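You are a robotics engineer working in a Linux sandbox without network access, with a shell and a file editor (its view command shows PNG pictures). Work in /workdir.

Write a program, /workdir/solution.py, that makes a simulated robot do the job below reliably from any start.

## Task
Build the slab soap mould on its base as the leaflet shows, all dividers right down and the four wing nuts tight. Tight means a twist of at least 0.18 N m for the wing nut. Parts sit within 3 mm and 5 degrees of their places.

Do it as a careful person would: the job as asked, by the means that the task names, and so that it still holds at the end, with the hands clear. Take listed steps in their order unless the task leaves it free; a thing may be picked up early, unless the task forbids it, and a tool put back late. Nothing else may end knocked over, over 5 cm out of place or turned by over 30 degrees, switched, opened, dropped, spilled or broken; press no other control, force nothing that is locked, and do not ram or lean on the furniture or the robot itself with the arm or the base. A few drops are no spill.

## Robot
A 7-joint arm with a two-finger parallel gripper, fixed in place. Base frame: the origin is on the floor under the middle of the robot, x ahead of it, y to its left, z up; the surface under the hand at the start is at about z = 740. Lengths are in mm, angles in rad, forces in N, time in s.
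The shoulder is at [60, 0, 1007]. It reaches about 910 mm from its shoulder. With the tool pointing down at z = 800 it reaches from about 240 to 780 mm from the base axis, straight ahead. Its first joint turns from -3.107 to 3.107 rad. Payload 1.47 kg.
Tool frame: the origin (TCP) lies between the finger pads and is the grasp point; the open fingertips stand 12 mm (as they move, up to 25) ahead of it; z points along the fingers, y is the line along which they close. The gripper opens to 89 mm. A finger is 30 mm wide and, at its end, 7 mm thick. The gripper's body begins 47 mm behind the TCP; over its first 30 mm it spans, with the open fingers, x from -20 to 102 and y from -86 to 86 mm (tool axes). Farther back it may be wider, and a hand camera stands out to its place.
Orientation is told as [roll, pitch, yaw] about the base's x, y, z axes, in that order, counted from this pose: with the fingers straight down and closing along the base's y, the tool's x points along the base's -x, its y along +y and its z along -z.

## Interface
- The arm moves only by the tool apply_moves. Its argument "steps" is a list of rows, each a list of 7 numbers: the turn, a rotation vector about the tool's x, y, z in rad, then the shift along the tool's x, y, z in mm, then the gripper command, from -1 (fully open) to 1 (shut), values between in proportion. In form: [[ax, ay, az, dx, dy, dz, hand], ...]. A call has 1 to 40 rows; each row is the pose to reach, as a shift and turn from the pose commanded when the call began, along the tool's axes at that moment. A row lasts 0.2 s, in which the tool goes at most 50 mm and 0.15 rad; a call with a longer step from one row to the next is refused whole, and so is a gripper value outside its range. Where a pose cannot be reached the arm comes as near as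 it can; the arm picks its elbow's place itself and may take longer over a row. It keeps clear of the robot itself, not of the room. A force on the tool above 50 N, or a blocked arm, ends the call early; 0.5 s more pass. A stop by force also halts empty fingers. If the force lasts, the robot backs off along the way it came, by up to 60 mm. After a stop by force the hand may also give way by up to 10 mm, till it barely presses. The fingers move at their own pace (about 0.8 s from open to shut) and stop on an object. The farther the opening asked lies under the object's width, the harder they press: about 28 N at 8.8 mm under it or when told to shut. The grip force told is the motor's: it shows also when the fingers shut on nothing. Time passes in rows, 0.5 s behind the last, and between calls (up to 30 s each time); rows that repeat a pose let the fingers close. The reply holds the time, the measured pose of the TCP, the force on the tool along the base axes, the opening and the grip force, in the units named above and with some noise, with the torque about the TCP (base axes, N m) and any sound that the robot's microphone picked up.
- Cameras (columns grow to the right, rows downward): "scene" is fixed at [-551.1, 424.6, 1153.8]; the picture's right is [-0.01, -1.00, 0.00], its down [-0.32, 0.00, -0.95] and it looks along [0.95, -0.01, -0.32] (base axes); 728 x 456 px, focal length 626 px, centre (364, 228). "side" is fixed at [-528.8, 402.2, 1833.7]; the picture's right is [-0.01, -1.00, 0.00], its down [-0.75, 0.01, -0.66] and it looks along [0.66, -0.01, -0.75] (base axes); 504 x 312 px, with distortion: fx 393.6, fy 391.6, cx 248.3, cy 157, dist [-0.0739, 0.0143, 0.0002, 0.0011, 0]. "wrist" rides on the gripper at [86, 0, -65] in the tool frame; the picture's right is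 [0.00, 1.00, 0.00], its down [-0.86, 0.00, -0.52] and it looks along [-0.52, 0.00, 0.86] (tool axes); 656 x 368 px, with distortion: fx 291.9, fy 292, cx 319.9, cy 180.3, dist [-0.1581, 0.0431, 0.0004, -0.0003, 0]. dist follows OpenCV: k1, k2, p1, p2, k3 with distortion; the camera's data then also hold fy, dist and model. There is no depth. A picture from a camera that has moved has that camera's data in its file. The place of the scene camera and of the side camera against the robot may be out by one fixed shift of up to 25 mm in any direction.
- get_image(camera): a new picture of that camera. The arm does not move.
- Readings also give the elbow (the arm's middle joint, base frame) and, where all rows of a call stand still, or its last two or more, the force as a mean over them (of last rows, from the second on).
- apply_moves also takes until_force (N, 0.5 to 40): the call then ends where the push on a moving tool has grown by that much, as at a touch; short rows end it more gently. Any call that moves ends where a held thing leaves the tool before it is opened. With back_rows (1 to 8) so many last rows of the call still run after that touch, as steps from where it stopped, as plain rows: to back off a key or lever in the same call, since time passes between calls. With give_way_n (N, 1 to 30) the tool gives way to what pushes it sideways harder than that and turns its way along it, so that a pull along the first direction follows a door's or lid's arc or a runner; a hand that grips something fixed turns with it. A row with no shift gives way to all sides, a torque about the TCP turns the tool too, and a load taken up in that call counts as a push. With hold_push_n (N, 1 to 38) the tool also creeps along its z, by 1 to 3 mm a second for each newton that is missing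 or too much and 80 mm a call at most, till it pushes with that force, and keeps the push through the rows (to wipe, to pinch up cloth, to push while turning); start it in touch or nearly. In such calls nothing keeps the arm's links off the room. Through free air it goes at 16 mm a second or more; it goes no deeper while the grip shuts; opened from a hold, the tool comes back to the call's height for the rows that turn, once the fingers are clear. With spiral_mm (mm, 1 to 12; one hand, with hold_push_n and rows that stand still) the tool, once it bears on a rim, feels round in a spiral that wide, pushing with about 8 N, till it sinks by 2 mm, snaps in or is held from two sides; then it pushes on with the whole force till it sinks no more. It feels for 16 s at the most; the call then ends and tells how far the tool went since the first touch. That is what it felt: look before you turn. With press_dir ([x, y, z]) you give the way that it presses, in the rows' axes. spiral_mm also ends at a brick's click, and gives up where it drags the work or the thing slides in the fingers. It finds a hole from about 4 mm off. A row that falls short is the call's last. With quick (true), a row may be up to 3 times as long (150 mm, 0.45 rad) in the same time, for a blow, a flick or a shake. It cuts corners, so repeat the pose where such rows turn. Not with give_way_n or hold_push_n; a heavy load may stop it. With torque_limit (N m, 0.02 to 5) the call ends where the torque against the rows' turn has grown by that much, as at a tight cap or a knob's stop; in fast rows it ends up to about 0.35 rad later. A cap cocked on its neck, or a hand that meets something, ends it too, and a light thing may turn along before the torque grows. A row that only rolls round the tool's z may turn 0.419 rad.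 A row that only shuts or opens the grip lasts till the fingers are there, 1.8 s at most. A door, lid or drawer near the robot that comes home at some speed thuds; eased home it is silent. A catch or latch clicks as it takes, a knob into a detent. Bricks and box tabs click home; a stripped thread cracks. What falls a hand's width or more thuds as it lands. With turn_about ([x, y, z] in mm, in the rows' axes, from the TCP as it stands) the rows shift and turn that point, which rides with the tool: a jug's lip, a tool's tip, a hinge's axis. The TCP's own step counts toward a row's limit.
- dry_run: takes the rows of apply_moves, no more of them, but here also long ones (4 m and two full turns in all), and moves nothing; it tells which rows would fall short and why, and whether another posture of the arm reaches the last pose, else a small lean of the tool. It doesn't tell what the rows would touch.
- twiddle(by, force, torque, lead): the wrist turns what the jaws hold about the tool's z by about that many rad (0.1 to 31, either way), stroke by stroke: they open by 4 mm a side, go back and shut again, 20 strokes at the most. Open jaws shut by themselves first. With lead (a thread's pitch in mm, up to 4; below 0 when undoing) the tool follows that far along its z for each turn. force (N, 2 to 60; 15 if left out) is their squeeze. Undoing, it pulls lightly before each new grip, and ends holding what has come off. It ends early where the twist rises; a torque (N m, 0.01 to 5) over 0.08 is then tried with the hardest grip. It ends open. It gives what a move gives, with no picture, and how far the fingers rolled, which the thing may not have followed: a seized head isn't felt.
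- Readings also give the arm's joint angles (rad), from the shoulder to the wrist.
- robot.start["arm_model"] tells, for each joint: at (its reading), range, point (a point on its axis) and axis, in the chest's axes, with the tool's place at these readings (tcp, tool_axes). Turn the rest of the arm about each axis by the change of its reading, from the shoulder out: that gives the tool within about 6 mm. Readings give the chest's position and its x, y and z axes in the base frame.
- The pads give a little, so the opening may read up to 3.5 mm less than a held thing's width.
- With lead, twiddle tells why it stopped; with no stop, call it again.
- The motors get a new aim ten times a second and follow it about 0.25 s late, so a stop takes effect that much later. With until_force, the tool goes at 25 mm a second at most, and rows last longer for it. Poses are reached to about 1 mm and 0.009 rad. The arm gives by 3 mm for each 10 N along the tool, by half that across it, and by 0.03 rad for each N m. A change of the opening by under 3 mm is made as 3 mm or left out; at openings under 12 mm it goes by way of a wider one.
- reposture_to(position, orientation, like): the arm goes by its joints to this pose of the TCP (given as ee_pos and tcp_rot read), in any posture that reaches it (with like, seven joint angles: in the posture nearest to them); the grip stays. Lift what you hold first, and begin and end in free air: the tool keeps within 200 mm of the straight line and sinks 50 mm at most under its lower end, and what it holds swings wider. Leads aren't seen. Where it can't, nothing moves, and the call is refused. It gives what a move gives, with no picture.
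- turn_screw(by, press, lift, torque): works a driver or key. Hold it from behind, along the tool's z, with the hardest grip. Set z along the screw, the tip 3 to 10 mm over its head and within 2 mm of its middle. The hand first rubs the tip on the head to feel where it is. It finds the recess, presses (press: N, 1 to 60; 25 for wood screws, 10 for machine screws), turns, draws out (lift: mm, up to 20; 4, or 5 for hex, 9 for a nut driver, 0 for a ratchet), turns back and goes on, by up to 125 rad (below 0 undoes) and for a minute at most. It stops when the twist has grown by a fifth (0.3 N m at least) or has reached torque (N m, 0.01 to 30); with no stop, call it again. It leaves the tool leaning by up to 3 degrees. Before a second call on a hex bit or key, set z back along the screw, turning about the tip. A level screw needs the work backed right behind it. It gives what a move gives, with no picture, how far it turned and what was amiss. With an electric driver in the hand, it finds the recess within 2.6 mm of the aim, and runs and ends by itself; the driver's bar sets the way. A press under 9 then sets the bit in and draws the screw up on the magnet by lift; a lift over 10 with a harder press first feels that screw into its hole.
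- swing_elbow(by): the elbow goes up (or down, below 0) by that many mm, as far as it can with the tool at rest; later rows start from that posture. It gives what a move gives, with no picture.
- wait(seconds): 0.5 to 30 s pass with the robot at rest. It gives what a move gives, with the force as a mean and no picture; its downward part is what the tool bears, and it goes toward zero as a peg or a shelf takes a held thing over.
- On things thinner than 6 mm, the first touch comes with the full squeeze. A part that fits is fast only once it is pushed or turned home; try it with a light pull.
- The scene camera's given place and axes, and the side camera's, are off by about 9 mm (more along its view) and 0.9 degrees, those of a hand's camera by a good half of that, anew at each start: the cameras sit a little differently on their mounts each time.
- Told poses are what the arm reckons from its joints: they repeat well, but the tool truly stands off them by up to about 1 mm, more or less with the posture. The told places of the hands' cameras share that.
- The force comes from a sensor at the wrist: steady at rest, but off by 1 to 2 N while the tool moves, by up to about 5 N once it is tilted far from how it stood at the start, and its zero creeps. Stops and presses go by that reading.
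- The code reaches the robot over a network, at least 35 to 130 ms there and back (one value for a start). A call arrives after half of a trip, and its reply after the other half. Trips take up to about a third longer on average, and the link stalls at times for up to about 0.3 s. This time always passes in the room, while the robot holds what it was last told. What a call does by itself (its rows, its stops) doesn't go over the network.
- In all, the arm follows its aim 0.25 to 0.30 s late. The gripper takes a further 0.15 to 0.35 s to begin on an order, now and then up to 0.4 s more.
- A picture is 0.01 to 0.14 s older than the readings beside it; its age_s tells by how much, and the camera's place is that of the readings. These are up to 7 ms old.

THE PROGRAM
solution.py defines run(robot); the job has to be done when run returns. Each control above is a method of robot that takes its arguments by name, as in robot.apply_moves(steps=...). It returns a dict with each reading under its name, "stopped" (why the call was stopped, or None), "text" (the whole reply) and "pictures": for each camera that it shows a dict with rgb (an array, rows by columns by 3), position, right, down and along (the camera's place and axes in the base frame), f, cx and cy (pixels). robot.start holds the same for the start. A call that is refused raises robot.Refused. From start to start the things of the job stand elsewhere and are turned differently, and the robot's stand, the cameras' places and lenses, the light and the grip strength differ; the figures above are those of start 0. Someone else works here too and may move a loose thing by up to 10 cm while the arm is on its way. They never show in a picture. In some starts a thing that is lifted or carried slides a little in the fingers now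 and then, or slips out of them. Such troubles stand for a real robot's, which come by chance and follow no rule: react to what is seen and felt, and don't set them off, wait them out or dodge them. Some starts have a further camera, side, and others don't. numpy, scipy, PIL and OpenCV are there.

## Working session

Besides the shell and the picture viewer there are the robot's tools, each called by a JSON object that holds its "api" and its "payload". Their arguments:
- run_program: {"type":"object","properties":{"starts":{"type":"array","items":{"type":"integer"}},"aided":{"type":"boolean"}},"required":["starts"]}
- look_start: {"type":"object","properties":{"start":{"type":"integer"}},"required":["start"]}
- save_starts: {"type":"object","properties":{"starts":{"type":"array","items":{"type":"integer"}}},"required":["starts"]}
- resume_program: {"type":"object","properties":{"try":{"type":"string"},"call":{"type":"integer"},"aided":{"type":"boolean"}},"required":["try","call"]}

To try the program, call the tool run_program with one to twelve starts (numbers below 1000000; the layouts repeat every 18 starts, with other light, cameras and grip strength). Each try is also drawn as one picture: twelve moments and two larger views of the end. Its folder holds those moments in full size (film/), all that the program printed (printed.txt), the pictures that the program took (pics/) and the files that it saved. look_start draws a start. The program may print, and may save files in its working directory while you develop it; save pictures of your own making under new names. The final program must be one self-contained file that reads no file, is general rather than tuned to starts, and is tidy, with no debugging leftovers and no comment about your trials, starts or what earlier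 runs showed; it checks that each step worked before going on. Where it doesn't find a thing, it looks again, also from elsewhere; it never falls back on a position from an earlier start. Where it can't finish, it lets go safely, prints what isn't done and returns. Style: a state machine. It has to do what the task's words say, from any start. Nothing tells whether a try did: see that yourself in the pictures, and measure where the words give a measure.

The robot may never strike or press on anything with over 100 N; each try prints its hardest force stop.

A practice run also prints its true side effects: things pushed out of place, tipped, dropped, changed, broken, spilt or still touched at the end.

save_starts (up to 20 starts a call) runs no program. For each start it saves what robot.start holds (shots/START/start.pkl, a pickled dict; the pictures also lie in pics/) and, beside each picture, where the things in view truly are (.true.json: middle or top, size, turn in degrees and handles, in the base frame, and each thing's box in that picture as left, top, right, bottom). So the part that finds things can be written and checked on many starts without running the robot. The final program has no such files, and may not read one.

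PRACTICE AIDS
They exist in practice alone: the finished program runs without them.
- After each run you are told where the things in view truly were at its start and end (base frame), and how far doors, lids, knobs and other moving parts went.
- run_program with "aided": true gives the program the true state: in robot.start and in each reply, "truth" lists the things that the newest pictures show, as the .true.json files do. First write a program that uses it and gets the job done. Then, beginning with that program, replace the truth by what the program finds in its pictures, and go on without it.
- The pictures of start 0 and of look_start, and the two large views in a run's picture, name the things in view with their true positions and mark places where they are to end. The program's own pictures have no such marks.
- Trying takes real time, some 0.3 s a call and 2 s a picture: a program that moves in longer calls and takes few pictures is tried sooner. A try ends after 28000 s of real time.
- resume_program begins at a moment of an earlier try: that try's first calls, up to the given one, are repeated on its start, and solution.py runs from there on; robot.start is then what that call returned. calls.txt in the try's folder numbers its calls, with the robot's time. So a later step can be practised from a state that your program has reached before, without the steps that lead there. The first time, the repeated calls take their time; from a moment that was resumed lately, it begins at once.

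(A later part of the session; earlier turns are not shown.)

```bash
cd /workdir && ls && wc -l src/*.py && cat build.py && cat src/00_head.py src/10_geometry.py src/30_parts.py
```

```text
__pycache__
build.py
dev.py
devtools.py
dv.py
fl.sh
lib.py
m1.py
m2.py
m3.py
m4.py
m5.py
m6.py
meas.py
mont.py
ov.py
pics
pl.py
plan.py
q1.py
q10.py
q11.py
q12.py
q13.py
q14.py
q15.py
q16.py
q17.py
q18.py
q19.py
q2.py
q3.py
q4.py
q5.py
q6.py
q7.py
q8.py
q9.py
reach.py
runs
sheet.py
shots
showp.py
sm.py
solution.py
src
src_v1
src_v2
start0
t1.py
t2.py
t3.py
t4.py
t5.py
t6.py
t7.py
t8.py
t9.py
tv.py
v
x1.npy
x_a.py
x_b.py
x_c.py
x_d.py
x_survey.py
   23 src/00_head.py
  115 src/10_geometry.py
  103 src/20_kinematics.py
  121 src/30_parts.py
  215 src/40_camera.py
  235 src/50_finding.py
  102 src/55_nuts.py
  170 src/60_arm.py
  121 src/70_scene.py
  209 src/75_grasps.py
  411 src/80_job.py
 1825 total
import sys,glob
def source(): return ''.join(open(f).read() for f in sorted(glob.glob('/workdir/src/[0-9]*.py'))).rstrip()+'\n'
if __name__=='__main__':
    s=source(); open('/workdir/lib.py','w').write(s)
    if len(sys.argv)>1 and sys.argv[1]!='lib':
        if sys.argv[1]=='final': open('/workdir/solution.py','w').write(s)
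        else: open('/workdir/solution.py','w').write(s+'\n\n'+open('/workdir/devtools.py').read()+'\n\n'+open(sys.argv[1]).read())
"""Builds the slab soap mould: boards, dividers, clamp bars and wing nuts.

Lengths are in mm and angles in rad. A pose is a 4 x 4 matrix in the robot's base frame.
A part's own frame has its origin in the middle of its underside, x along its length,
z up and, for the boards, the grooves on +y.
"""
import heapq
import itertools
import math

import cv2
import numpy as np
from scipy import ndimage, optimize
from scipy.spatial.transform import Rotation

TABLE = 740.0
UP = np.array([0.0, 0.0, 1.0])


class Setback(Exception):
    """A step did not work; it may be tried again."""


# ---------------------------------------------------------------- geometry

def spin(vector):
    """Rotation matrix of a rotation vector."""
    return cv2.Rodrigues(np.asarray(vector, float))[0]


def spin_of(matrix):
    """Rotation vector of a rotation matrix or of a pose."""
    return Rotation.from_matrix(matrix[..., :3, :3]).as_rotvec()


def pose(x=0.0, y=0.0, z=0.0, yaw=0.0, pitch=0.0, roll=0.0):
    out = np.eye(4)
    out[:3, :3] = spin([0, 0, yaw]) @ spin([0, pitch, 0]) @ spin([roll, 0, 0])
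    out[:3, 3] = x, y, z
    return out


def nudge(six):
    """Pose of a shift and a rotation vector."""
    out = np.eye(4)
    out[:3, :3] = spin(six[3:])
    out[:3, 3] = six[:3]
    return out


def inverse(frame):
    return np.linalg.inv(frame)


def place(frame, points):
    return np.asarray(points, float) @ frame[:3, :3].T + frame[:3, 3]


def lifted(frame, height):
    return pose(z=height) @ frame


def heading(frame):
    return math.atan2(frame[1, 0], frame[0, 0])


def wrap(angle, period=2 * math.pi):
    return (angle + period / 2) % period - period / 2


def apart(a, b):
    """Level distance between two poses."""
    return float(np.linalg.norm(a[:2, 3] - b[:2, 3]))


def unit(vectors):
    return vectors / np.maximum(np.linalg.norm(vectors, axis=-1, keepdims=True), 1e-9)


class Boxes:
    """A set of boxes: their poses, half sizes and a skin that is laid round each."""

    def __init__(self, frames, halves, skins=0.0):
        self.frames = np.asarray(frames, float).reshape(-1, 4, 4)
        self.halves = np.asarray(halves, float).reshape(-1, 3)
        self.skins = np.zeros(len(self.halves)) + skins

    @classmethod
    def spanning(cls, *spans):
        """Boxes along the axes, each given as (x0, x1, y0, y1, z0, z1)."""
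        spans = np.array(spans, float).reshape(-1, 3, 2)
        return cls([pose(*middle) for middle in spans.mean(2)], abs(np.diff(spans)) / 2)

    @classmethod
    def joined(cls, sets):
        sets = [cls([], []), *sets]
        return cls(*(np.concatenate([getattr(s, name) for s in sets])
                     for name in ("frames", "halves", "skins")))

    def at(self, frames):
        """The set as carried by one pose, or a copy of it for each of several poses."""
        frames = np.reshape(frames, (-1, 1, 4, 4))
        count = len(frames)
        return Boxes(frames @ self.frames, np.tile(self.halves, (count, 1)),
                     np.tile(self.skins, count))

    def grown(self, skin):
        return Boxes(self.frames, self.halves, self.skins + skin)

    def gaps(self, others, enough=80.0):
        """For each box, a lower bound of its distance from all the others."""
        out = np.full(len(self.halves), enough)
        local = np.einsum("mji,nmj->nmi", others.frames[:, :3, :3],
                          self.frames[:, None, :3, 3] - others.frames[None, :, :3, 3])
        rough = np.linalg.norm(np.maximum(abs(local) - others.halves, 0), axis=2)
        rough -= (np.linalg.norm(self.halves, axis=1) + self.skins)[:, None] + others.skins
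        i, j = np.nonzero(rough < enough)
        turn = np.einsum("kji,kjl->kil", self.frames[i, :3, :3], others.frames[j, :3, :3])
        mine = (abs(np.einsum("kil,kl->ki", turn, local[i, j])) - self.halves[i]
                - np.einsum("kil,kl->ki", abs(turn), others.halves[j]))
        theirs = (abs(local[i, j]) - others.halves[j]
                  - np.einsum("kil,ki->kl", abs(turn), self.halves[i]))
        gap = np.maximum(*(np.linalg.norm(np.maximum(g, 0), axis=1) + np.minimum(g.max(1), 0)
                           for g in (mine, theirs)))
        np.minimum.at(out, i, gap - self.skins[i] - others.skins[j])
        return out

    def hide(self, eye, points):
        """Which of the points a box hides from the eye."""
        turn = self.frames[:, :3, :3]
        start = np.einsum("mji,mj->mi", turn, eye - self.frames[:, :3, 3])
        way = np.einsum("mji,nj->nmi", turn, points - eye)
        way[abs(way) < 1e-9] = 1e-9
        reach = (self.halves + self.skins[:, None]) * np.sign(way)
        enter, leave = ((-reach - start) / way).max(2), ((reach - start) / way).min(2)
        return ((enter < leave) & (enter < 1) & (leave > 0)).any(1)


# ---------------------------------------------------------------- the parts

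# Weights of red, green and blue under which a part's top outshines what lies round it.
PALE = (0.34, 0.33, 0.33)
WOOD = (0.7, 0.0, -0.7)
DARK_WOOD = (1.2, -1.4, -0.3)
GREEN = (-1.0, 2.0, -1.0)
STEEL = (1.5, 0.0, -0.5)

PLATE = 21.5
STUD_TOP = 103.0
STUDS = [(x, y) for y in (-90.0, 90.0) for x in (-134.0, 134.0)]
CROSS_GROOVES = (-66.0, -22.0, 22.0, 66.0)
LONG_GROOVES = (-27.0, 27.0)
END_GROOVE = 114.0
RACK_FLOOR = 6.0
# The share of the rack that holds one divider, in that divider's frame.
RACK_SLOT = Boxes.spanning((-62, 62, -15, 15, -RACK_FLOOR, 0),
                           (-57, -38, -15, 15, 0, 14), (38, 57, -15, 15, 0, 14))


class Kind:
    """A kind of part: its solid, and points along the rims of its top faces.

    A rim is (start, end, drop, sheer): the face lies to its left and the wall under it is drop
    deep. A sheer rim cannot be told from its wall, so it shows only where that is hidden.
    """

    def __init__(self, name, size, tint, spans, rims, spacing=4.0):
        self.name, self.size, self.tint = name, np.array(size, float), np.array(tint)
        self.solid = Boxes.spanning(*spans)
        rows = []
        for start, end, drop, sheer in rims:
            way = np.subtract(end, start)
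            length = np.linalg.norm(way)
            count = max(round(length / spacing), 2 if length > 3.5 else 1)
            margin = min(1.5, length * 0.4) if count > 1 else length / 2
            rows += [(start + way * along / length, np.cross(UP, way) / length, drop, sheer)
                     for along in np.linspace(margin, length - margin, count)]
        self.points, self.inward, self.drops, self.sheer = map(np.array, zip(*rows))


def rims_round(outline, height, drop):
    corners = np.c_[np.array(outline, float), np.full(len(outline), height)]
    return [(start, end, drop, False) for start, end in zip(corners, np.roll(corners, -1, 0))]


def oblong(x0, x1, width):
    return [(x0, -width / 2), (x1, -width / 2), (x1, width / 2), (x0, width / 2)]


def hole(x, diameter):
    angles = -np.arange(12) * math.pi / 6
    return np.c_[np.cos(angles), np.sin(angles)] * diameter / 2 / math.cos(math.pi / 12) + (x, 0)


def board_kind(name, length, thick, grooves, depth, holes):
    outline = oblong(-length / 2, length / 2, thick)
    for x, width in sorted(grooves, reverse=True):
        outline[-1:-1] = [(x + width / 2, thick / 2), (x + width / 2, thick / 2 - depth),
                          (x - width / 2, thick / 2 - depth), (x - width / 2, thick / 2)]
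    rims = [rim for line in [outline] + [hole(x, 9) for x in holes]
            for rim in rims_round(line, 50, 50)]
    solid = [(-length / 2, length / 2, -thick / 2, thick / 2, 0, 50)]
    return Kind(name, (length, thick, 50), WOOD, solid, rims)


def divider_kind(name, length, tab, slots, tint):
    cuts = sorted([-length / 2, length / 2, -tab / 2, tab / 2]
                  + [x + side for x in slots for side in (-3.5, 3.5)])
    tops = [(a, b, 46) for a, b in zip(cuts[::2], cuts[1::2])] + [(3 - tab / 2, tab / 2 - 3, 66)]
    rims = [rim for a, b, z in tops for rim in rims_round(oblong(a, b, 4), z, z)[::2]]
    for side in (-1, 1):
        ends = [(side * length / 2, 46, 46), (side * length / 2, 0, -46)]
        ends += [(x - side * 2.5, 45, 22) for x in slots]
        rims += [((x, -2 * side, z), (x, 2 * side, z), drop, True) for x, z, drop in ends]
    solid = [(-length / 2, length / 2, -2, 2, 0, 44.5), (-tab / 2, tab / 2, -2, 2, 44.5, 66)]
    return Kind(name, (length, 4, 66), tint, solid, rims, spacing=3.0)


BASE = Kind("base", (314, 210, PLATE), PALE,
            [(-158, 158, -106, 106, 0, PLATE)]
            + [(x - 4, x + 4, y - 4, y + 4, PLATE, STUD_TOP) for x, y in STUDS],
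            rims_round(oblong(-157, 157, 210), PLATE, PLATE), spacing=6.0)
SIDE = board_kind("side board", 308, 22,
                  [(x, 5) for x in CROSS_GROOVES] + [(-END_GROOVE, 13), (END_GROOVE, 13)],
                  5, (-134, 134))
END = board_kind("end board", 166, 12, [(x, 5) for x in LONG_GROOVES], 4, ())
LONG = divider_kind("long divider", 222, 26, CROSS_GROOVES, GREEN)
CROSS = divider_kind("cross divider", 166, 30, (), PALE)
BAR = Kind("clamp bar", (210, 40, 15), DARK_WOOD, [(-105, 105, -20, 20, 0, 15)],
           [rim for line in (oblong(-105, 105, 40), hole(-90, 10), hole(90, 10))
            for rim in rims_round(line, 15, 15)])
NUT = Kind("wing nut", (39, 4, 20), STEEL,
           [(-8, 8, -8, 8, 0, 10), (-19.5, -7.5, -2, 2, 2, 20), (7.5, 19.5, -2, 2, 2, 20)],
           rims_round(hole(0, 15.6)[::-1], 10, 0) + rims_round(hole(0, 8.2), 10, 0))


class Part:
    """One part: where it is, the grips that failed on it, and its seat once it is built in."""

    def __init__(self, kind, frame):
        self.kind, self.frame, self.seat = kind, frame, None
        self.spurned, self.sighted = [], False

    @property
    def solid(self):
        return self.kind.solid.at(self.frame)


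def solids(parts, but=None):
    return Boxes.joined(part.solid for part in parts if part is not but)


def carry_along(parts, frame):
    """Moves the first part to the pose, and the others with it."""
    move = frame @ inverse(parts[0].frame)
    for part in parts:
        part.frame = move @ part.frame
```

```bash
cd /workdir && cat src/40_camera.py src/70_scene.py
```

```text
# ---------------------------------------------------------------- pictures

class Lens:
    """What is learnt about a camera: how it truly sits, and its white balance."""

    def __init__(self):
        self.mount = np.eye(4)
        self.gain = np.ones(3, np.float32)


class View:
    """A picture with its camera; for the wrist camera also the hand that is in it."""

    def __init__(self, picture, lens, tool=None, opening=WIDEST):
        self.rgb, self.lens, self.tool = picture["rgb"], lens, tool
        axes = np.array([picture["right"], picture["down"], picture["along"]]).T
        self.told = nudge(np.r_[picture["position"], spin_of(axes)])
        self.focal = np.array([picture["f"], picture.get("fy", picture["f"])])
        self.centre = np.array([picture["cx"], picture["cy"]]) - 0.5
        self.dist = np.array(picture.get("dist", np.zeros(5)), float)
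        self.size = np.array(self.rgb.shape[1::-1])
        self.jitter = np.eye(4)
        self.hand = Boxes([], []) if tool is None else finger_boxes(opening).at(tool).grown(2.5)

    @property
    def frame(self):
        return self.told @ self.lens.mount @ self.jitter

    @property
    def eye(self):
        return self.frame[:3, 3]

    @property
    def light(self):
        """The picture in linear light."""
        return (self.rgb.astype(np.float32) / 160) ** 2 * self.lens.gain

    def tinted(self, tint):
        return self.light @ np.float32(tint)

    def project(self, points):
        """Pixels of the points; far outside the picture for those beyond the lens's field."""
        local = place(inverse(self.frame), points)
        x, y = np.moveaxis(local[..., :2] / np.maximum(local[..., 2:], 1e-3), -1, 0)
        r = x * x + y * y
        k1, k2, p1, p2, k3 = self.dist
        bend = 1 + r * (k1 + r * (k2 + r * k3))
        out = np.stack([x * bend + 2 * p1 * x * y + p2 * (r + 2 * x * x),
                        y * bend + 2 * p2 * x * y + p1 * (r + 2 * y * y)], -1)
        return np.where(r[..., None] < 3, out * self.focal + self.centre, -1e3)

    def shows(self, pixels, border=3):
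        return ((pixels > border) & (pixels < self.size - 1 - border)).all(-1)

    def cover(self, boxes):
        """Mask of the pixels that the boxes cover."""
        mask = np.zeros(self.rgb.shape[:2], np.uint8)
        signs = np.array([s for s in itertools.product((-1, 0, 1), repeat=3) if any(s)])
        for frame, half, skin in zip(boxes.frames, boxes.halves, boxes.skins):
            pixels = self.project(place(frame, signs * (half + skin)))
            pixels = pixels[pixels[:, 0] != -1e3]
            if len(pixels) > 2:
                cv2.fillConvexPoly(mask, cv2.convexHull(np.int32(np.round(pixels))), 1)
        return mask > 0

    def at(self, image, points, hidden=None):
        """Values of an image of this view at a grid of points; NaN where it shows none."""
        blind = self.cover(self.hand) if hidden is None else self.cover(self.hand) | hidden
        image = image.astype(np.float32)
        image[blind] = np.nan
        pixels = self.project(points).astype(np.float32)
        return cv2.remap(image, pixels, None, cv2.INTER_LINEAR,
                         borderMode=cv2.BORDER_CONSTANT, borderValue=(np.nan,) * 4)


class Edges:
    """The rims of a part in one view, and the picture's slopes across them.

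    by_part and by_camera tell how the rims move in the picture with small changes of the
    pivot, a pose that carries the part, and of the camera's pose.
    """

    STEP = 0.25

    def __init__(self, part, view, others, reach, pivot):
        kind, frame = part.kind, part.frame
        points, inward = place(frame, kind.points), kind.inward @ frame[:3, :3].T
        pixels = view.project(points)
        moves = np.stack([view.project(points + 0.05 * axis) - pixels for axis in np.eye(3)], -1)
        moves /= 0.05
        along = unit(np.einsum("nij,nj->ni", moves, np.cross(inward, frame[:3, 2])))
        across = np.c_[-along[:, 1], along[:, 0]]
        pull = np.einsum("ni,nij->nj", across, moves)
        sign = np.sign((pull * inward).sum(1))[:, None]
        across, pull = across * sign, pull * sign
        wall = -(pull @ frame[:3, 2]) * kind.drops
        clear = view.shows(pixels, reach + 2) & ((wall > -0.4) | (wall < -3) & ~kind.sheer)
        clear &= ~Boxes.joined([others.grown(1.2), part.solid.grown(-0.3), view.hand]).hide(
            view.eye, points)
        self.count = int(clear.sum())
        points, pixels, along, across, pull = (
            a[clear] for a in (points, pixels, along, across, pull))
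        self.offsets = np.arange(-reach, reach + 0.01, self.STEP)
        self.slopes = self._slopes(view.tinted(kind.tint), pixels, along, across, reach)
        local = pull @ pivot[:3, :3]
        self.by_part = np.c_[local, np.cross(place(inverse(pivot), points), local)]
        local = pull @ view.frame[:3, :3]
        self.by_camera = -np.c_[local, np.cross(place(inverse(view.frame), points), local)]

    def _slopes(self, image, pixels, along, across, reach):
        if not self.count:
            return np.zeros((0, len(self.offsets)))
        offsets = np.arange(-reach - 2, reach + 2.01, self.STEP)
        lines = pixels[:, None] + offsets[:, None] * across[:, None]
        profile = sum(cv2.remap(image, np.float32(lines + k * along[:, None]), None,
                                cv2.INTER_CUBIC) for k in (-0.8, 0, 0.8)) / 3
        return ndimage.gaussian_filter1d(profile, 2.6, order=1)[:, 8:-8] / self.STEP

    def support(self, changes):
        """How well the picture bears out each of some small changes of the part's pose."""
        index = np.round((changes @ self.by_part.T - self.offsets[0]) / self.STEP).astype(int)
        inside = (index >= 0) & (index < len(self.offsets))
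        strength = np.tanh(self.slopes / 0.12)
        return (strength[np.arange(self.count), index * inside] * inside).sum(1)

    def found(self, near):
        """Offsets in pixels of the strongest edges near the rims, and which are real."""
        slopes, rows = self.slopes, np.arange(self.count)
        peaks = (slopes[:, 1:-1] >= slopes[:, :-2]) & (slopes[:, 1:-1] > slopes[:, 2:])
        worth = peaks * slopes[:, 1:-1] * np.exp(-0.5 * (self.offsets[1:-1] / near) ** 2)
        best = worth.argmax(1) + 1
        a, b, c = (slopes[rows, best + k] for k in (-1, 0, 1))
        fine = np.clip((a - c) / (2 * np.minimum(a - 2 * b + c, -1e-9)), -1, 1)
        return self.offsets[best] + fine * self.STEP, (b > 0.02) & (worth.max(1) > 0)


def robust_solve(design, wanted, spread, so_far, tolerance):
    """Least squares that lets outliers go, with a prior of the given spread on the total."""
    change = np.zeros(len(spread))
    for k in range(8):
        scale = tolerance * max(1, 3 - k)
        weights = 1 / (1 + ((wanted - design @ change) / scale) ** 2) ** 2 / tolerance ** 2
        normal = design.T @ (design * weights[:, None]) + np.diag(spread ** -2.0)
        change = np.linalg.solve(normal, design.T @ (weights * wanted) - so_far / spread ** 2)
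    return change


def on_table(shift, turn):
    """Spread of a pose for a part that rests on something level."""
    return np.array([shift, shift, 1e-3, 1e-6, 1e-6, turn])


def fit(parts, views, others, spread):
    """Moves the parts, as one, onto their edges in the views, by up to about twice the spread.

    Returns the share of their rims that the pictures bear out.
    """
    first = parts[0]
    length = first.kind.size[0] / 2
    reaches = spread * [1, 1, 1, length, length, length]
    nearest = min(np.linalg.norm(view.eye - first.frame[:3, 3]) for view in views)
    scale = views[0].focal[0] / max(nearest - first.kind.size[2], 70)

    def all_edges(reach):
        return [Edges(part, view, Boxes.joined([others, solids(parts, part)]), reach, first.frame)
                for part in parts for view in views]

    axes = [np.zeros(1)] * 6
    for k in np.argsort(-reaches)[:3]:
        axes[k] = np.linspace(-2, 2, 2 * min(int(1.4 * reaches[k] * scale), 10) + 1) * spread[k]
        axes[k] -= axes[k].mean()
    changes = np.array(list(itertools.product(*axes)))
    edges = all_edges(min(math.ceil(3.5 * reaches.max() * scale) + 2, 40))
    support = sum(e.support(changes) for e in edges)
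    total = changes[np.argmax(support - 0.5 * ((changes / spread) ** 2).sum(1))]
    carry_along(parts, first.frame @ nudge(total))
    for near in (3.0, 2.0, 1.2, 1.2):
        edges = all_edges(5)
        offsets, real = map(np.concatenate, zip(*(e.found(near) for e in edges)))
        design = np.concatenate([e.by_part for e in edges])[real]
        change = robust_solve(design, offsets[real], spread, total, near / 3)
        carry_along(parts, first.frame @ nudge(change))
        total = total + change
    return (abs(offsets[real] - design @ change) < 0.8).sum() / max(len(offsets), 25)


def calibrate(parts, views, nears):
    """Fits the parts and the way the wrist camera truly sits on the hand, all at once."""
    lens = views[0].lens
    spread = np.r_[[8, 8, 12, 0.015, 0.015, 0.015],
                   np.tile([20, 20, 0.4, 1e-6, 1e-6, 0.1], len(parts)),
                   np.tile([0.2, 0.2, 0.2, 4e-4, 4e-4, 4e-4], len(views))]
    total = np.zeros(len(spread))
    for near in nears:
        rows, wanted = [], []
        for (i, part), (j, view) in itertools.product(enumerate(parts), enumerate(views)):
            edges = Edges(part, view, solids(parts, part), math.ceil(2 * near) + 1, part.frame)
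            offsets, real = edges.found(near)
            block = np.zeros((edges.count, len(spread) // 6, 6))
            block[:, 0] = block[:, 1 + len(parts) + j] = edges.by_camera
            block[:, 1 + i] = edges.by_part
            rows.append(block.reshape(-1, len(spread))[real])
            wanted.append(offsets[real])
        design, wanted = np.concatenate(rows), np.concatenate(wanted)
        change = robust_solve(design, wanted, spread, total, near / 3)
        total += change
        steps = [nudge(six) for six in change.reshape(-1, 6)]
        lens.mount = lens.mount @ steps[0]
        for part, step in zip(parts, steps[1:]):
            part.frame = part.frame @ step
        for view, step in zip(views, steps[1 + len(parts):]):
            view.jitter = view.jitter @ step
    return float(np.median(abs(wanted - design @ change)))


# ---------------------------------------------------------------- the scene

QUARTER = math.pi / 2
# The leaflet's steps: each kind of part with its seats in the base's frame.
SEATS = {SIDE: [pose(0, -90, PLATE), pose(0, 90, PLATE, math.pi)],
         END: [pose(side * END_GROOVE, 0, PLATE, side * QUARTER) for side in (-1, 1)],
         LONG: [pose(0, y, PLATE) for y in LONG_GROOVES],
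         CROSS: [pose(x, 0, PLATE, QUARTER) for x in CROSS_GROOVES],
         BAR: [pose(x, 0, PLATE + 50, QUARTER) for x in (-134, 134)],
         NUT: [pose(x, y, PLATE + 65) for x, y in STUDS]}
# The kind whose grooves take a part's ends; the other parts go on the studs.
GUIDES = {END: SIDE, LONG: END, CROSS: SIDE}
# The column under the shoulder and the pole of the robot's stand.
STAND = Boxes.spanning((0, 120, -60, 60, 0, 920), (-135, -85, 110, 160, 0, 2000))


def reach_to(frame):
    return apart(frame, pose(*SHOULDER))


def bearing_of(point):
    return math.atan2(point[1] - SHOULDER[1], point[0] - SHOULDER[0])


class Scene:
    """What is known of the bench and of the things on it."""

    def __init__(self, bench):
        self.bench = bench
        self.rack = self.leaflet = Boxes([], [])
        self.clutter = Boxes.spanning((-2500, 0, 0, BENCH_DEPTH, 0, 150),
                                      (-2500, 0, 250, BENCH_DEPTH, 0, 275)).at(bench)
        self.base = None
        self.loose, self.built = [], []

    @property
    def mould(self):
        return [self.base, *self.built] if self.base else []

    @property
    def parts(self):
        return self.mould + self.loose

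    def update(self, views):
        """Finds the mould, the loose parts and the other things anew in views of the bench."""
        area = (self.bench, -BENCH_SPAN, 0, -40, 560)
        if self.base is None:
            self.base = find_base(views, area)
            self.bench = find_bench(views)
        else:
            self.find_mould(views, area)
        self.loose = []
        for kind in SEATS:
            if kind is not NUT and self.free_seats(kind):
                near = (self.bench, -560, 0, -20, 560) if kind in (LONG, CROSS) else area
                self.loose += find_parts(kind, len(self.free_seats(kind)), views, near, self.parts)
        slots = [part.frame for part in self.loose if part.kind in (LONG, CROSS)]
        self.rack = Boxes.joined([self.rack, RACK_SLOT.at(slots)])
        known = Boxes.joined([solids(self.parts), self.rack])
        self.leaflet, self.clutter = other_things(views, self.bench, known)
        known = Boxes.joined([known, self.leaflet, self.clutter])
        self.loose += find_nuts(len(self.free_seats(NUT)), views, self.bench, known)

    def find_mould(self, views, area):
        """Looks for the mould where it was, and then all over the area."""
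        home = self.base.frame
        for guess in [self.base, *candidates(BASE, 3, views, area)]:
            turn = wrap(heading(guess.frame) - heading(home), math.pi)
            carry_along(self.mould, pose(*guess.frame[:2, 3], home[2, 3], heading(home) + turn))
            if fit(self.mould, views, Boxes([], []), on_table(5, 0.02)) > 0.5:
                return
        carry_along(self.mould, home)
        raise Setback("the mould is not to be seen")

    def obstacles(self, but=None, sunk=0.0):
        """All that the arm has to avoid; the clutter, whose height is a bound, can be sunk."""
        room = Boxes.spanning((WALL_GAP, 500, -1500, 1200, -800, 1500),
                              (-2500, 500, BENCH_DEPTH, 1200, -800, 1500),
                              (-2500, 0, 0, BENCH_DEPTH, -200, 0)).at(self.bench)
        return Boxes.joined([room, STAND, self.rack, self.leaflet, self.clutter.at(pose(z=-sunk)),
                             solids(self.parts, but)])

    def is_free(self, boxes, but, margin):
        """Whether the boxes stand over the bench and clear of all things but the given parts."""
        others = Boxes.joined([self.rack, self.leaflet, self.clutter,
                               solids(part for part in self.parts if part not in but)])
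        local = inverse(self.bench) @ boxes.frames
        extent = np.einsum("nij,nj->ni", abs(local[:, :2, :3]), boxes.halves)
        return (boxes.gaps(others).min() > margin and (local[:, 0, 3] + extent[:, 0]).max() < -margin
                and (local[:, 1, 3] - extent[:, 1]).min() > margin)

    def free_seats(self, kind):
        """The seats for a kind of part that are not yet taken, the nearest first."""
        taken = [part.seat for part in self.built if part.kind is kind]
        free = [seat for seat in SEATS[kind] if all(apart(seat, other) > 1 for other in taken)]
        return sorted(free, key=lambda seat: reach_to(self.base.frame @ seat))

    def due(self):
        """The kind of part that is to be built in next, or None."""
        return next((kind for kind in SEATS if self.free_seats(kind)), None)

    def guides(self, kind):
        return [part for part in self.built if part.kind is GUIDES.get(kind)]

    def target(self, kind, seat):
        """Pose that a part has to take in its seat, going by the parts that guide it."""
        guides = self.guides(kind)
        if not guides:
            return self.base.frame @ seat
        ends = []
        for end in place(seat, [(-kind.size[0] / 2, 0, 0), (kind.size[0] / 2, 0, 0)]):
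            guide = min(guides, key=lambda part: np.linalg.norm(part.seat[:3, 3] - end))
            ends.append(place(guide.frame @ inverse(guide.seat), end))
        along = ends[1] - ends[0]
        return pose(*np.mean(ends, 0), math.atan2(along[1], along[0]))

    def entry(self, kind):
        """How high over its seat a part first meets what guides it."""
        return 50.0 if kind in GUIDES else STUD_TOP - SEATS[kind][0][2, 3]
```

```bash
cd /workdir && cat src/80_job.py
```

```text
# ---------------------------------------------------------------- the job

# Views of the bench: the point looked at, and the camera's distance, bearing and pitch.
SURVEY = [(-300, 230, 440, 90, 0.54), (-130, 200, 420, 0, 0.54), (-260, 260, 420, 0, 0.54),
          (-420, 240, 420, 0, 0.45), (-480, 300, 440, 90, 0.6), (-660, 220, 440, 90, 0.54),
          (-480, 240, 420, 180, 0.54), (-620, 240, 420, 180, 0.54), (-760, 220, 420, 180, 0.54),
          (-900, 220, 440, 180, 0.7)]
# Each further survey looks from other places.
SURVEY_SHIFTS = [(0, 0), (30, -70), (-40, 60), (-60, -40)]
# How much nearer the wall may be than the fixed camera shows it.
WALL_DOUBT = 140.0
HELD_SPREAD = np.array([2.0, 0.25, 1.5, 0.004, 0.025, 0.004])
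# The fingers turn a nut as a loose fork, which lets the wings lag by a fixed angle.
FORK = 13.0
FORK_LAG = 0.29
THREAD_PITCH = 1.25
HALF_TURN = math.pi - 1e-3
RUNNING_TORQUE = 0.12
# Of this, up to 0.25 N m is the pads' friction on the stud.
FINAL_TORQUE = 0.52
MOST_SETBACKS = 7


class Job:
    """The state machine. Each state does one step and returns the state that follows."""

    def __init__(self, robot):
        self.robot, self.arm = robot, Arm(robot)
        self.scene = self.transfer = self.held = None
        self.surveys = self.setbacks = self.attempts = 0

    def run(self):
        state = self.orient
        while state:
            state = self.step(state)

    def step(self, state):
        try:
            return state()
        except (Setback, self.robot.Refused) as trouble:
            print(f"Setback in {state.__name__}: {trouble}")
            self.setbacks += 1
            return self.recover if self.setbacks <= MOST_SETBACKS else self.give_up

    # ---- means that the states share

    def go_to(self, joints):
        """Travels to the posture, with the part that is in the hand."""
        hand = hand_boxes(max(self.arm.width, 0))
        if self.held:
            hand = Boxes.joined([hand, self.held.kind.solid.at(inverse(self.transfer.hold))])
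        self.arm.travel(joints, hand, self.scene.obstacles(self.held))

    def view_of(self, point, distance, bearing, pitch):
        """A picture of the point, or None if the arm can't get there."""
        tool = aimed_at(point, distance, bearing, pitch)
        joints = best_posture(tool, hand_boxes(self.arm.width), self.scene.obstacles(), 12)
        if joints is None:
            return None
        self.go_to(joints[0])
        return self.arm.picture()

    def tour(self, stations):
        bench = self.scene.bench @ pose(*SURVEY_SHIFTS[self.surveys % len(SURVEY_SHIFTS)])
        views = [self.view_of(place(bench, [x, y, 0]), distance,
                              heading(bench) + math.radians(bearing), pitch)
                 for x, y, distance, bearing, pitch in stations]
        return [view for view in views if view]

    def is_holding(self):
        return self.arm.width > max(self.transfer.grip.width - 5, 1.5)

    def check_held(self):
        if not self.is_holding():
            raise Setback(f"the {self.held.kind.name} has left the fingers")

    def let_go(self):
        self.held = None
        self.arm.set_opening(self.transfer.grip.width + PLAY)
        self.arm.rise(LIFT, step=15)

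    def note_built(self):
        scene, transfer, part = self.scene, self.transfer, self.transfer.part
        part.frame = scene.target(part.kind, transfer.seat) @ transfer.flip
        part.seat = transfer.seat @ transfer.flip
        scene.loose.remove(part)
        scene.built.append(part)
        self.setbacks = 0

    # ---- finding things

    def orient(self):
        """Finds the bench: roughly from afar, then the wall by it from well to its left."""
        arm = self.arm
        fixed = [View(self.robot.get_image(camera="scene")["pictures"]["scene"], Lens())]
        balance_on_brightest(fixed)
        bench = find_bench(fixed) @ pose(-WALL_DOUBT)
        shoulder, hand = place(inverse(bench), [SHOULDER, arm.tool[:3, 3]])[:, 0]
        bench = bench @ pose(max(0, shoulder + 250, hand + 50))
        self.scene = Scene(bench)
        views = []
        for station in SURVEY:
            views += self.tour([station])
            if 0 < len(views) < 3:
                balance_on_brightest(views)
                wall = place(inverse(bench), find_bench(views)[:3, 3])[0]
                self.scene = Scene(bench @ pose(wall))
        balance_on_brightest(views)
        self.scene.bench = find_bench(views)
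        self.surveys += 1
        self.scene.update(views)
        self.views = views
        return self.calibrate

    def calibrate(self):
        """Learns closely how the camera sits, from near views with the hand turned all round."""
        scene = self.scene
        middle = place(scene.base.frame, [0, 0, PLATE + 15])
        near = [self.view_of(middle, 167, bearing_of(middle) + turn, 0.0)
                for turn in (-2.3, -0.8, 0.8, 2.3)]
        parts = [part for part in scene.parts if part.kind is not NUT]
        calibrate(parts, self.views + [view for view in near if view], (4, 2, 1.2, 1.2))
        return self.choose

    def survey(self):
        """Looks the whole bench over again."""
        self.arm.set_opening(WIDEST)
        views = self.tour(SURVEY)
        self.surveys += 1
        self.scene.update(views)
        return self.choose

    def choose(self):
        scene = self.scene
        kind = scene.due()
        if kind is None:
            return self.press_dividers
        parts = [part for part in scene.loose if part.kind is kind]
        if not parts:
            raise Setback(f"no {kind.name} is to be seen")
        self.transfer = plan_transfer(scene, parts) or plan_slide(scene, parts)
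        if self.transfer is None:
            raise Setback(f"there is no way to bring a {kind.name} to its place")
        part = self.transfer.part
        return self.sight if part.kind is NUT and not part.sighted else self.approach

    def sight(self):
        """Looks at a nut from close above, which tells how it lies."""
        nut = self.transfer.part
        middle = place(nut.frame, [0, 0, 10])
        self.arm.set_opening(NUT_SPAN + PLAY)
        for distance, pitch, turn in itertools.product((165, 240), (0.54, 0.8),
                                                       (0, -0.8, 0.8, -1.6, 1.6, -2.4, 2.4)):
            view = self.view_of(middle, distance, bearing_of(middle) + turn, pitch)
            if view:
                seen, overlap = fit_nut(view, middle, self.scene.bench)
                if overlap < 0.6:
                    break
                nut.frame, nut.sighted = seen.frame, True
                return self.choose
        raise Setback("the wing nut is not where it was")

    # ---- fetching a part

    def approach(self):
        arm, scene, transfer, part = self.arm, self.scene, self.transfer, self.transfer.part
        arm.set_opening(transfer.grip.width + PLAY)
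        self.go_to(transfer.over_part)
        view, before = arm.picture(), part.frame
        if part.kind is NUT:
            is_there = Patch(view, part.frame[:3, 3], scene.bench).overlap(part) > 0.4
        elif part.seat is None:
            is_there = fit([part], [view], solids(scene.parts, part), on_table(2, 0.015)) > 0.6
        else:
            is_there = fit(scene.mould, [view], Boxes([], []), on_table(1.5, 0.008)) > 0.5
            transfer.goal = transfer.goal @ inverse(before) @ part.frame
        if not is_there:
            raise Setback(f"the {part.kind.name} is not where it was")
        return self.grasp

    def grasp(self):
        arm, transfer, part, grip = self.arm, self.transfer, self.transfer.part, self.transfer.grip
        tool = part.frame @ grip.tool
        arm.glide(lifted(tool, 38))
        if not arm.glide(tool, step=5, until_force=5):
            part.spurned.append(grip)
            raise Setback(f"the fingers met something by the {part.kind.name}")
        arm.set_opening(0)
        if not self.is_holding() or arm.width > grip.width + 7:
            raise Setback(f"the fingers missed the {part.kind.name}")
        if part.seat is not None:
            return self.slide
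        self.held, self.attempts = part, 0
        transfer.hold = grip.pinched(inverse(part.frame) @ arm.tool)
        arm.rise(LIFT, step=12)
        self.check_held()
        return self.carry

    def slide(self):
        """Slides the mould along the bench by its near side board."""
        arm, scene, transfer = self.arm, self.scene, self.transfer
        start = arm.tool
        shift = pose(*(transfer.goal - transfer.part.frame)[:3, 3])
        arm.glide(shift @ arm.aim, step=5, until_force=30)
        carry_along(scene.mould, pose(*(arm.tool - start)[:2, 3]) @ scene.base.frame)
        self.let_go()
        if fit(scene.mould, [arm.picture()], Boxes([], []), on_table(3, 0.03)) < 0.5:
            raise Setback("the mould did not slide as meant")
        return self.choose

    def carry(self):
        self.go_to(self.transfer.over_goal)
        self.check_held()
        return self.set_down if self.transfer.seat is None else self.align

    def set_down(self):
        """Sets the part down on the bench, or back where it came from."""
        arm, transfer, part = self.arm, self.transfer, self.held
        tool = transfer.goal @ transfer.hold
        if arm.glide(lifted(tool, 8), step=5, until_force=4):
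            arm.glide(lifted(tool, -4), step=1.5, until_force=3)
        self.check_held()
        part.frame, part.sighted = transfer.goal, False
        if transfer.grip is RIGHTING and transfer.goal is not transfer.origin:
            part.frame = transfer.goal @ inverse(NEARLY_UPRIGHT)
        self.let_go()
        return self.survey if transfer.goal is transfer.origin else self.choose

    # ---- building a part in

    def align(self):
        """Measures, in one picture, the part in the hand and the place that it goes to."""
        arm, scene, transfer, part = self.arm, self.scene, self.transfer, self.held
        view = arm.picture()
        part.frame = arm.tool @ inverse(transfer.hold)
        if part.kind is not NUT:
            self.refit_held(view)
        if fit(scene.mould, [view], part.solid, on_table(1.5, 0.008)) < 0.45:
            raise Setback("the mould is not where it was")
        for guide in scene.guides(part.kind):
            fit([guide], [view], Boxes.joined([part.solid, solids(scene.mould, guide)]),
                on_table(0.4, 0.003))
        self.attempts += 1
        return self.start_thread if part.kind is NUT else self.insert

    def refit_held(self, view):
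        """Learns how the part sits in the fingers, in which it may have slid."""
        part, rated = self.held, []
        for scale in (1, 4):
            seen = Part(part.kind, part.frame)
            fit([seen], [view], Boxes([], []), HELD_SPREAD * [scale, 1, scale, 1, scale, 1])
            share = fit([seen], [view], Boxes([], []), HELD_SPREAD)
            rated.append((share - 0.02 * scale, seen.frame))
        share, frame = max(rated, key=lambda pair: pair[0])
        if share < 0.45:
            raise Setback(f"the {part.kind.name} has shifted too far in the fingers")
        part.frame, self.transfer.hold = frame, inverse(frame) @ self.arm.tool

    def seated_tool(self):
        transfer = self.transfer
        return self.scene.target(transfer.part.kind, transfer.seat) @ transfer.flip @ transfer.hold

    def try_again(self, seated, trouble):
        """Draws the part out of the mould for a new attempt."""
        height = seated[2, 3] + self.scene.entry(self.held.kind) + HOVER
        self.arm.rise(height - self.arm.aim[2, 3], step=6)
        self.check_held()
        if self.attempts >= 3:
            raise Setback(trouble)
        return self.align

    def feel_for_opening(self, width, push):
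        """Searches in a spiral, bearing down, for the place where the part sinks."""
        down = self.arm.aim[:3, :3].T @ -UP
        self.arm.follow([self.arm.aim] * 2, hold_push_n=push, spiral_mm=width,
                        press_dir=down.tolist())

    def insert(self):
        arm, part = self.arm, self.held
        seated, entry = self.seated_tool(), self.scene.entry(part.kind)
        arm.glide(lifted(seated, entry + 4), step=5, until_force=8)
        for _ in range(3):
            arm.rise(seated[2, 3] - 4 - arm.aim[2, 3], step=3, until_force=8)
            self.check_held()
            if arm.tool[2, 3] < seated[2, 3] + 2.5:
                return self.release
            self.feel_for_opening(3, 10)
        return self.try_again(seated, f"the {part.kind.name} does not go down")

    def release(self):
        part = self.held
        self.let_go()
        self.note_built()
        fit([part], [self.arm.picture()], solids(self.scene.mould, part), on_table(0.5, 0.004))
        return self.choose

    # ---- screwing a nut on

    def start_thread(self):
        """Lets the nut slide onto its stud, turns it into the thread and tries it with a pull."""
        arm = self.arm
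        seated, entry = self.seated_tool(), self.scene.entry(NUT)
        on_stud = seated[2, 3] + entry - 4
        arm.glide(lifted(seated, entry + 4), step=5, until_force=4)
        arm.rise(-17, step=1.5, until_force=3)
        if arm.tool[2, 3] > on_stud:
            self.feel_for_opening(4, 5)
        self.check_held()
        if arm.tool[2, 3] < on_stud:
            arm.roll(HALF_TURN, 0.2, hold_push_n=4)
            if not arm.rise(7, step=1.0, until_force=4):
                self.held, self.attempts = None, 0
                return self.run_down
        return self.try_again(seated, "the wing nut does not go on its stud")

    def rolled(self):
        """How far the hand has turned from where it began on this nut."""
        return wrap(heading(self.seated_tool()) - heading(self.arm.tool) - 1.8) + 1.8

    def regrip(self, roll, opening, rise=0.0):
        """Opens the fingers, turns them by the angle and closes them round the wings again."""
        arm = self.arm
        arm.set_opening(NUT_SPAN + PLAY)
        arm.roll(roll, 0.4)
        if rise:
            arm.rise(rise)
        arm.set_opening(opening)

    def run_down(self):
        """Turns the nut on by half a turn, unless it comes to bear."""
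        self.attempts += 1
        if self.attempts > 24:
            raise Setback("the wing nut does not come down")
        self.regrip(-HALF_TURN if self.rolled() > 2.6 else 0.0, FORK, 1.5 * (self.attempts == 1))
        is_free = self.arm.roll(min(math.pi - self.rolled(), HALF_TURN), 0.3, THREAD_PITCH,
                                torque_limit=RUNNING_TORQUE)
        return self.run_down if is_free else self.tighten

    def tighten(self):
        arm = self.arm
        self.regrip(-FORK_LAG, 0)
        if arm.roll(1.1, 0.05, THREAD_PITCH, torque_limit=FINAL_TORQUE):
            return self.run_down
        if arm.tool[2, 3] > self.seated_tool()[2, 3] + 5:
            raise Setback("the wing nut jams before it is down")
        arm.set_opening(NUT_SPAN + PLAY)
        arm.rise(LIFT, step=15)
        self.note_built()
        return self.choose

    # ---- the end, and getting out of trouble

    def press_dividers(self):
        """Presses on each cross divider, which shows that it and the long ones are right down."""
        arm, scene = self.arm, self.scene
        arm.set_opening(0)
        for divider in (part for part in scene.built if part.kind is CROSS):
            for grip, over_part in Planner(scene, divider, 0).takings(TAB_PRESSES):
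                self.go_to(over_part)
                tool = divider.frame @ grip.tool
                for force in (6, 20):
                    if force == 6 or arm.tool[2, 3] > tool[2, 3] + 2:
                        arm.glide(lifted(tool, -force / 2), step=3, until_force=force)
                height = arm.tool[2, 3] - tool[2, 3]
                arm.rise(LIFT, step=15)
                if height > 2.5:
                    raise Setback("a cross divider is not right down")
                break
        return self.finish

    def finish(self):
        self.withdraw()
        print("The mould is built.")
        return None

    def withdraw(self):
        """Opens the fingers a little and lifts them clear of the bench."""
        arm = self.arm
        self.held = None
        arm.set_opening(min(arm.width + PLAY, WIDEST))
        if arm.tool[2, 3] < TABLE + 200:
            arm.rise(TABLE + 200 - arm.tool[2, 3], step=10, until_force=15)

    def recover(self):
        """Puts back what is still in the hand, and looks again."""
        transfer = self.transfer
        if self.held and self.is_holding():
            transfer.goal, transfer.over_goal = transfer.origin, transfer.over_part
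            transfer.seat = None
            return self.carry
        self.withdraw()
        return self.survey if self.scene and self.scene.base else self.orient

    def give_up(self):
        """Lowers what is in the hand until it rests, lets go and tells what is left undone."""
        arm = self.arm
        try:
            if self.held and self.is_holding():
                arm.rise(TABLE - arm.tool[2, 3], step=5, until_force=4)
            self.withdraw()
        except self.robot.Refused as trouble:
            print(f"The hand could not be withdrawn: {trouble}")
        built = [part.kind for part in self.scene.built] if self.scene else []
        undone = [f"{len(seats) - built.count(kind)} x {kind.name}"
                  for kind, seats in SEATS.items() if built.count(kind) < len(seats)]
        print("Not done:", ", ".join(undone) or "the dividers are not all right down")
        return None


def run(robot):
    Job(robot).run()
```

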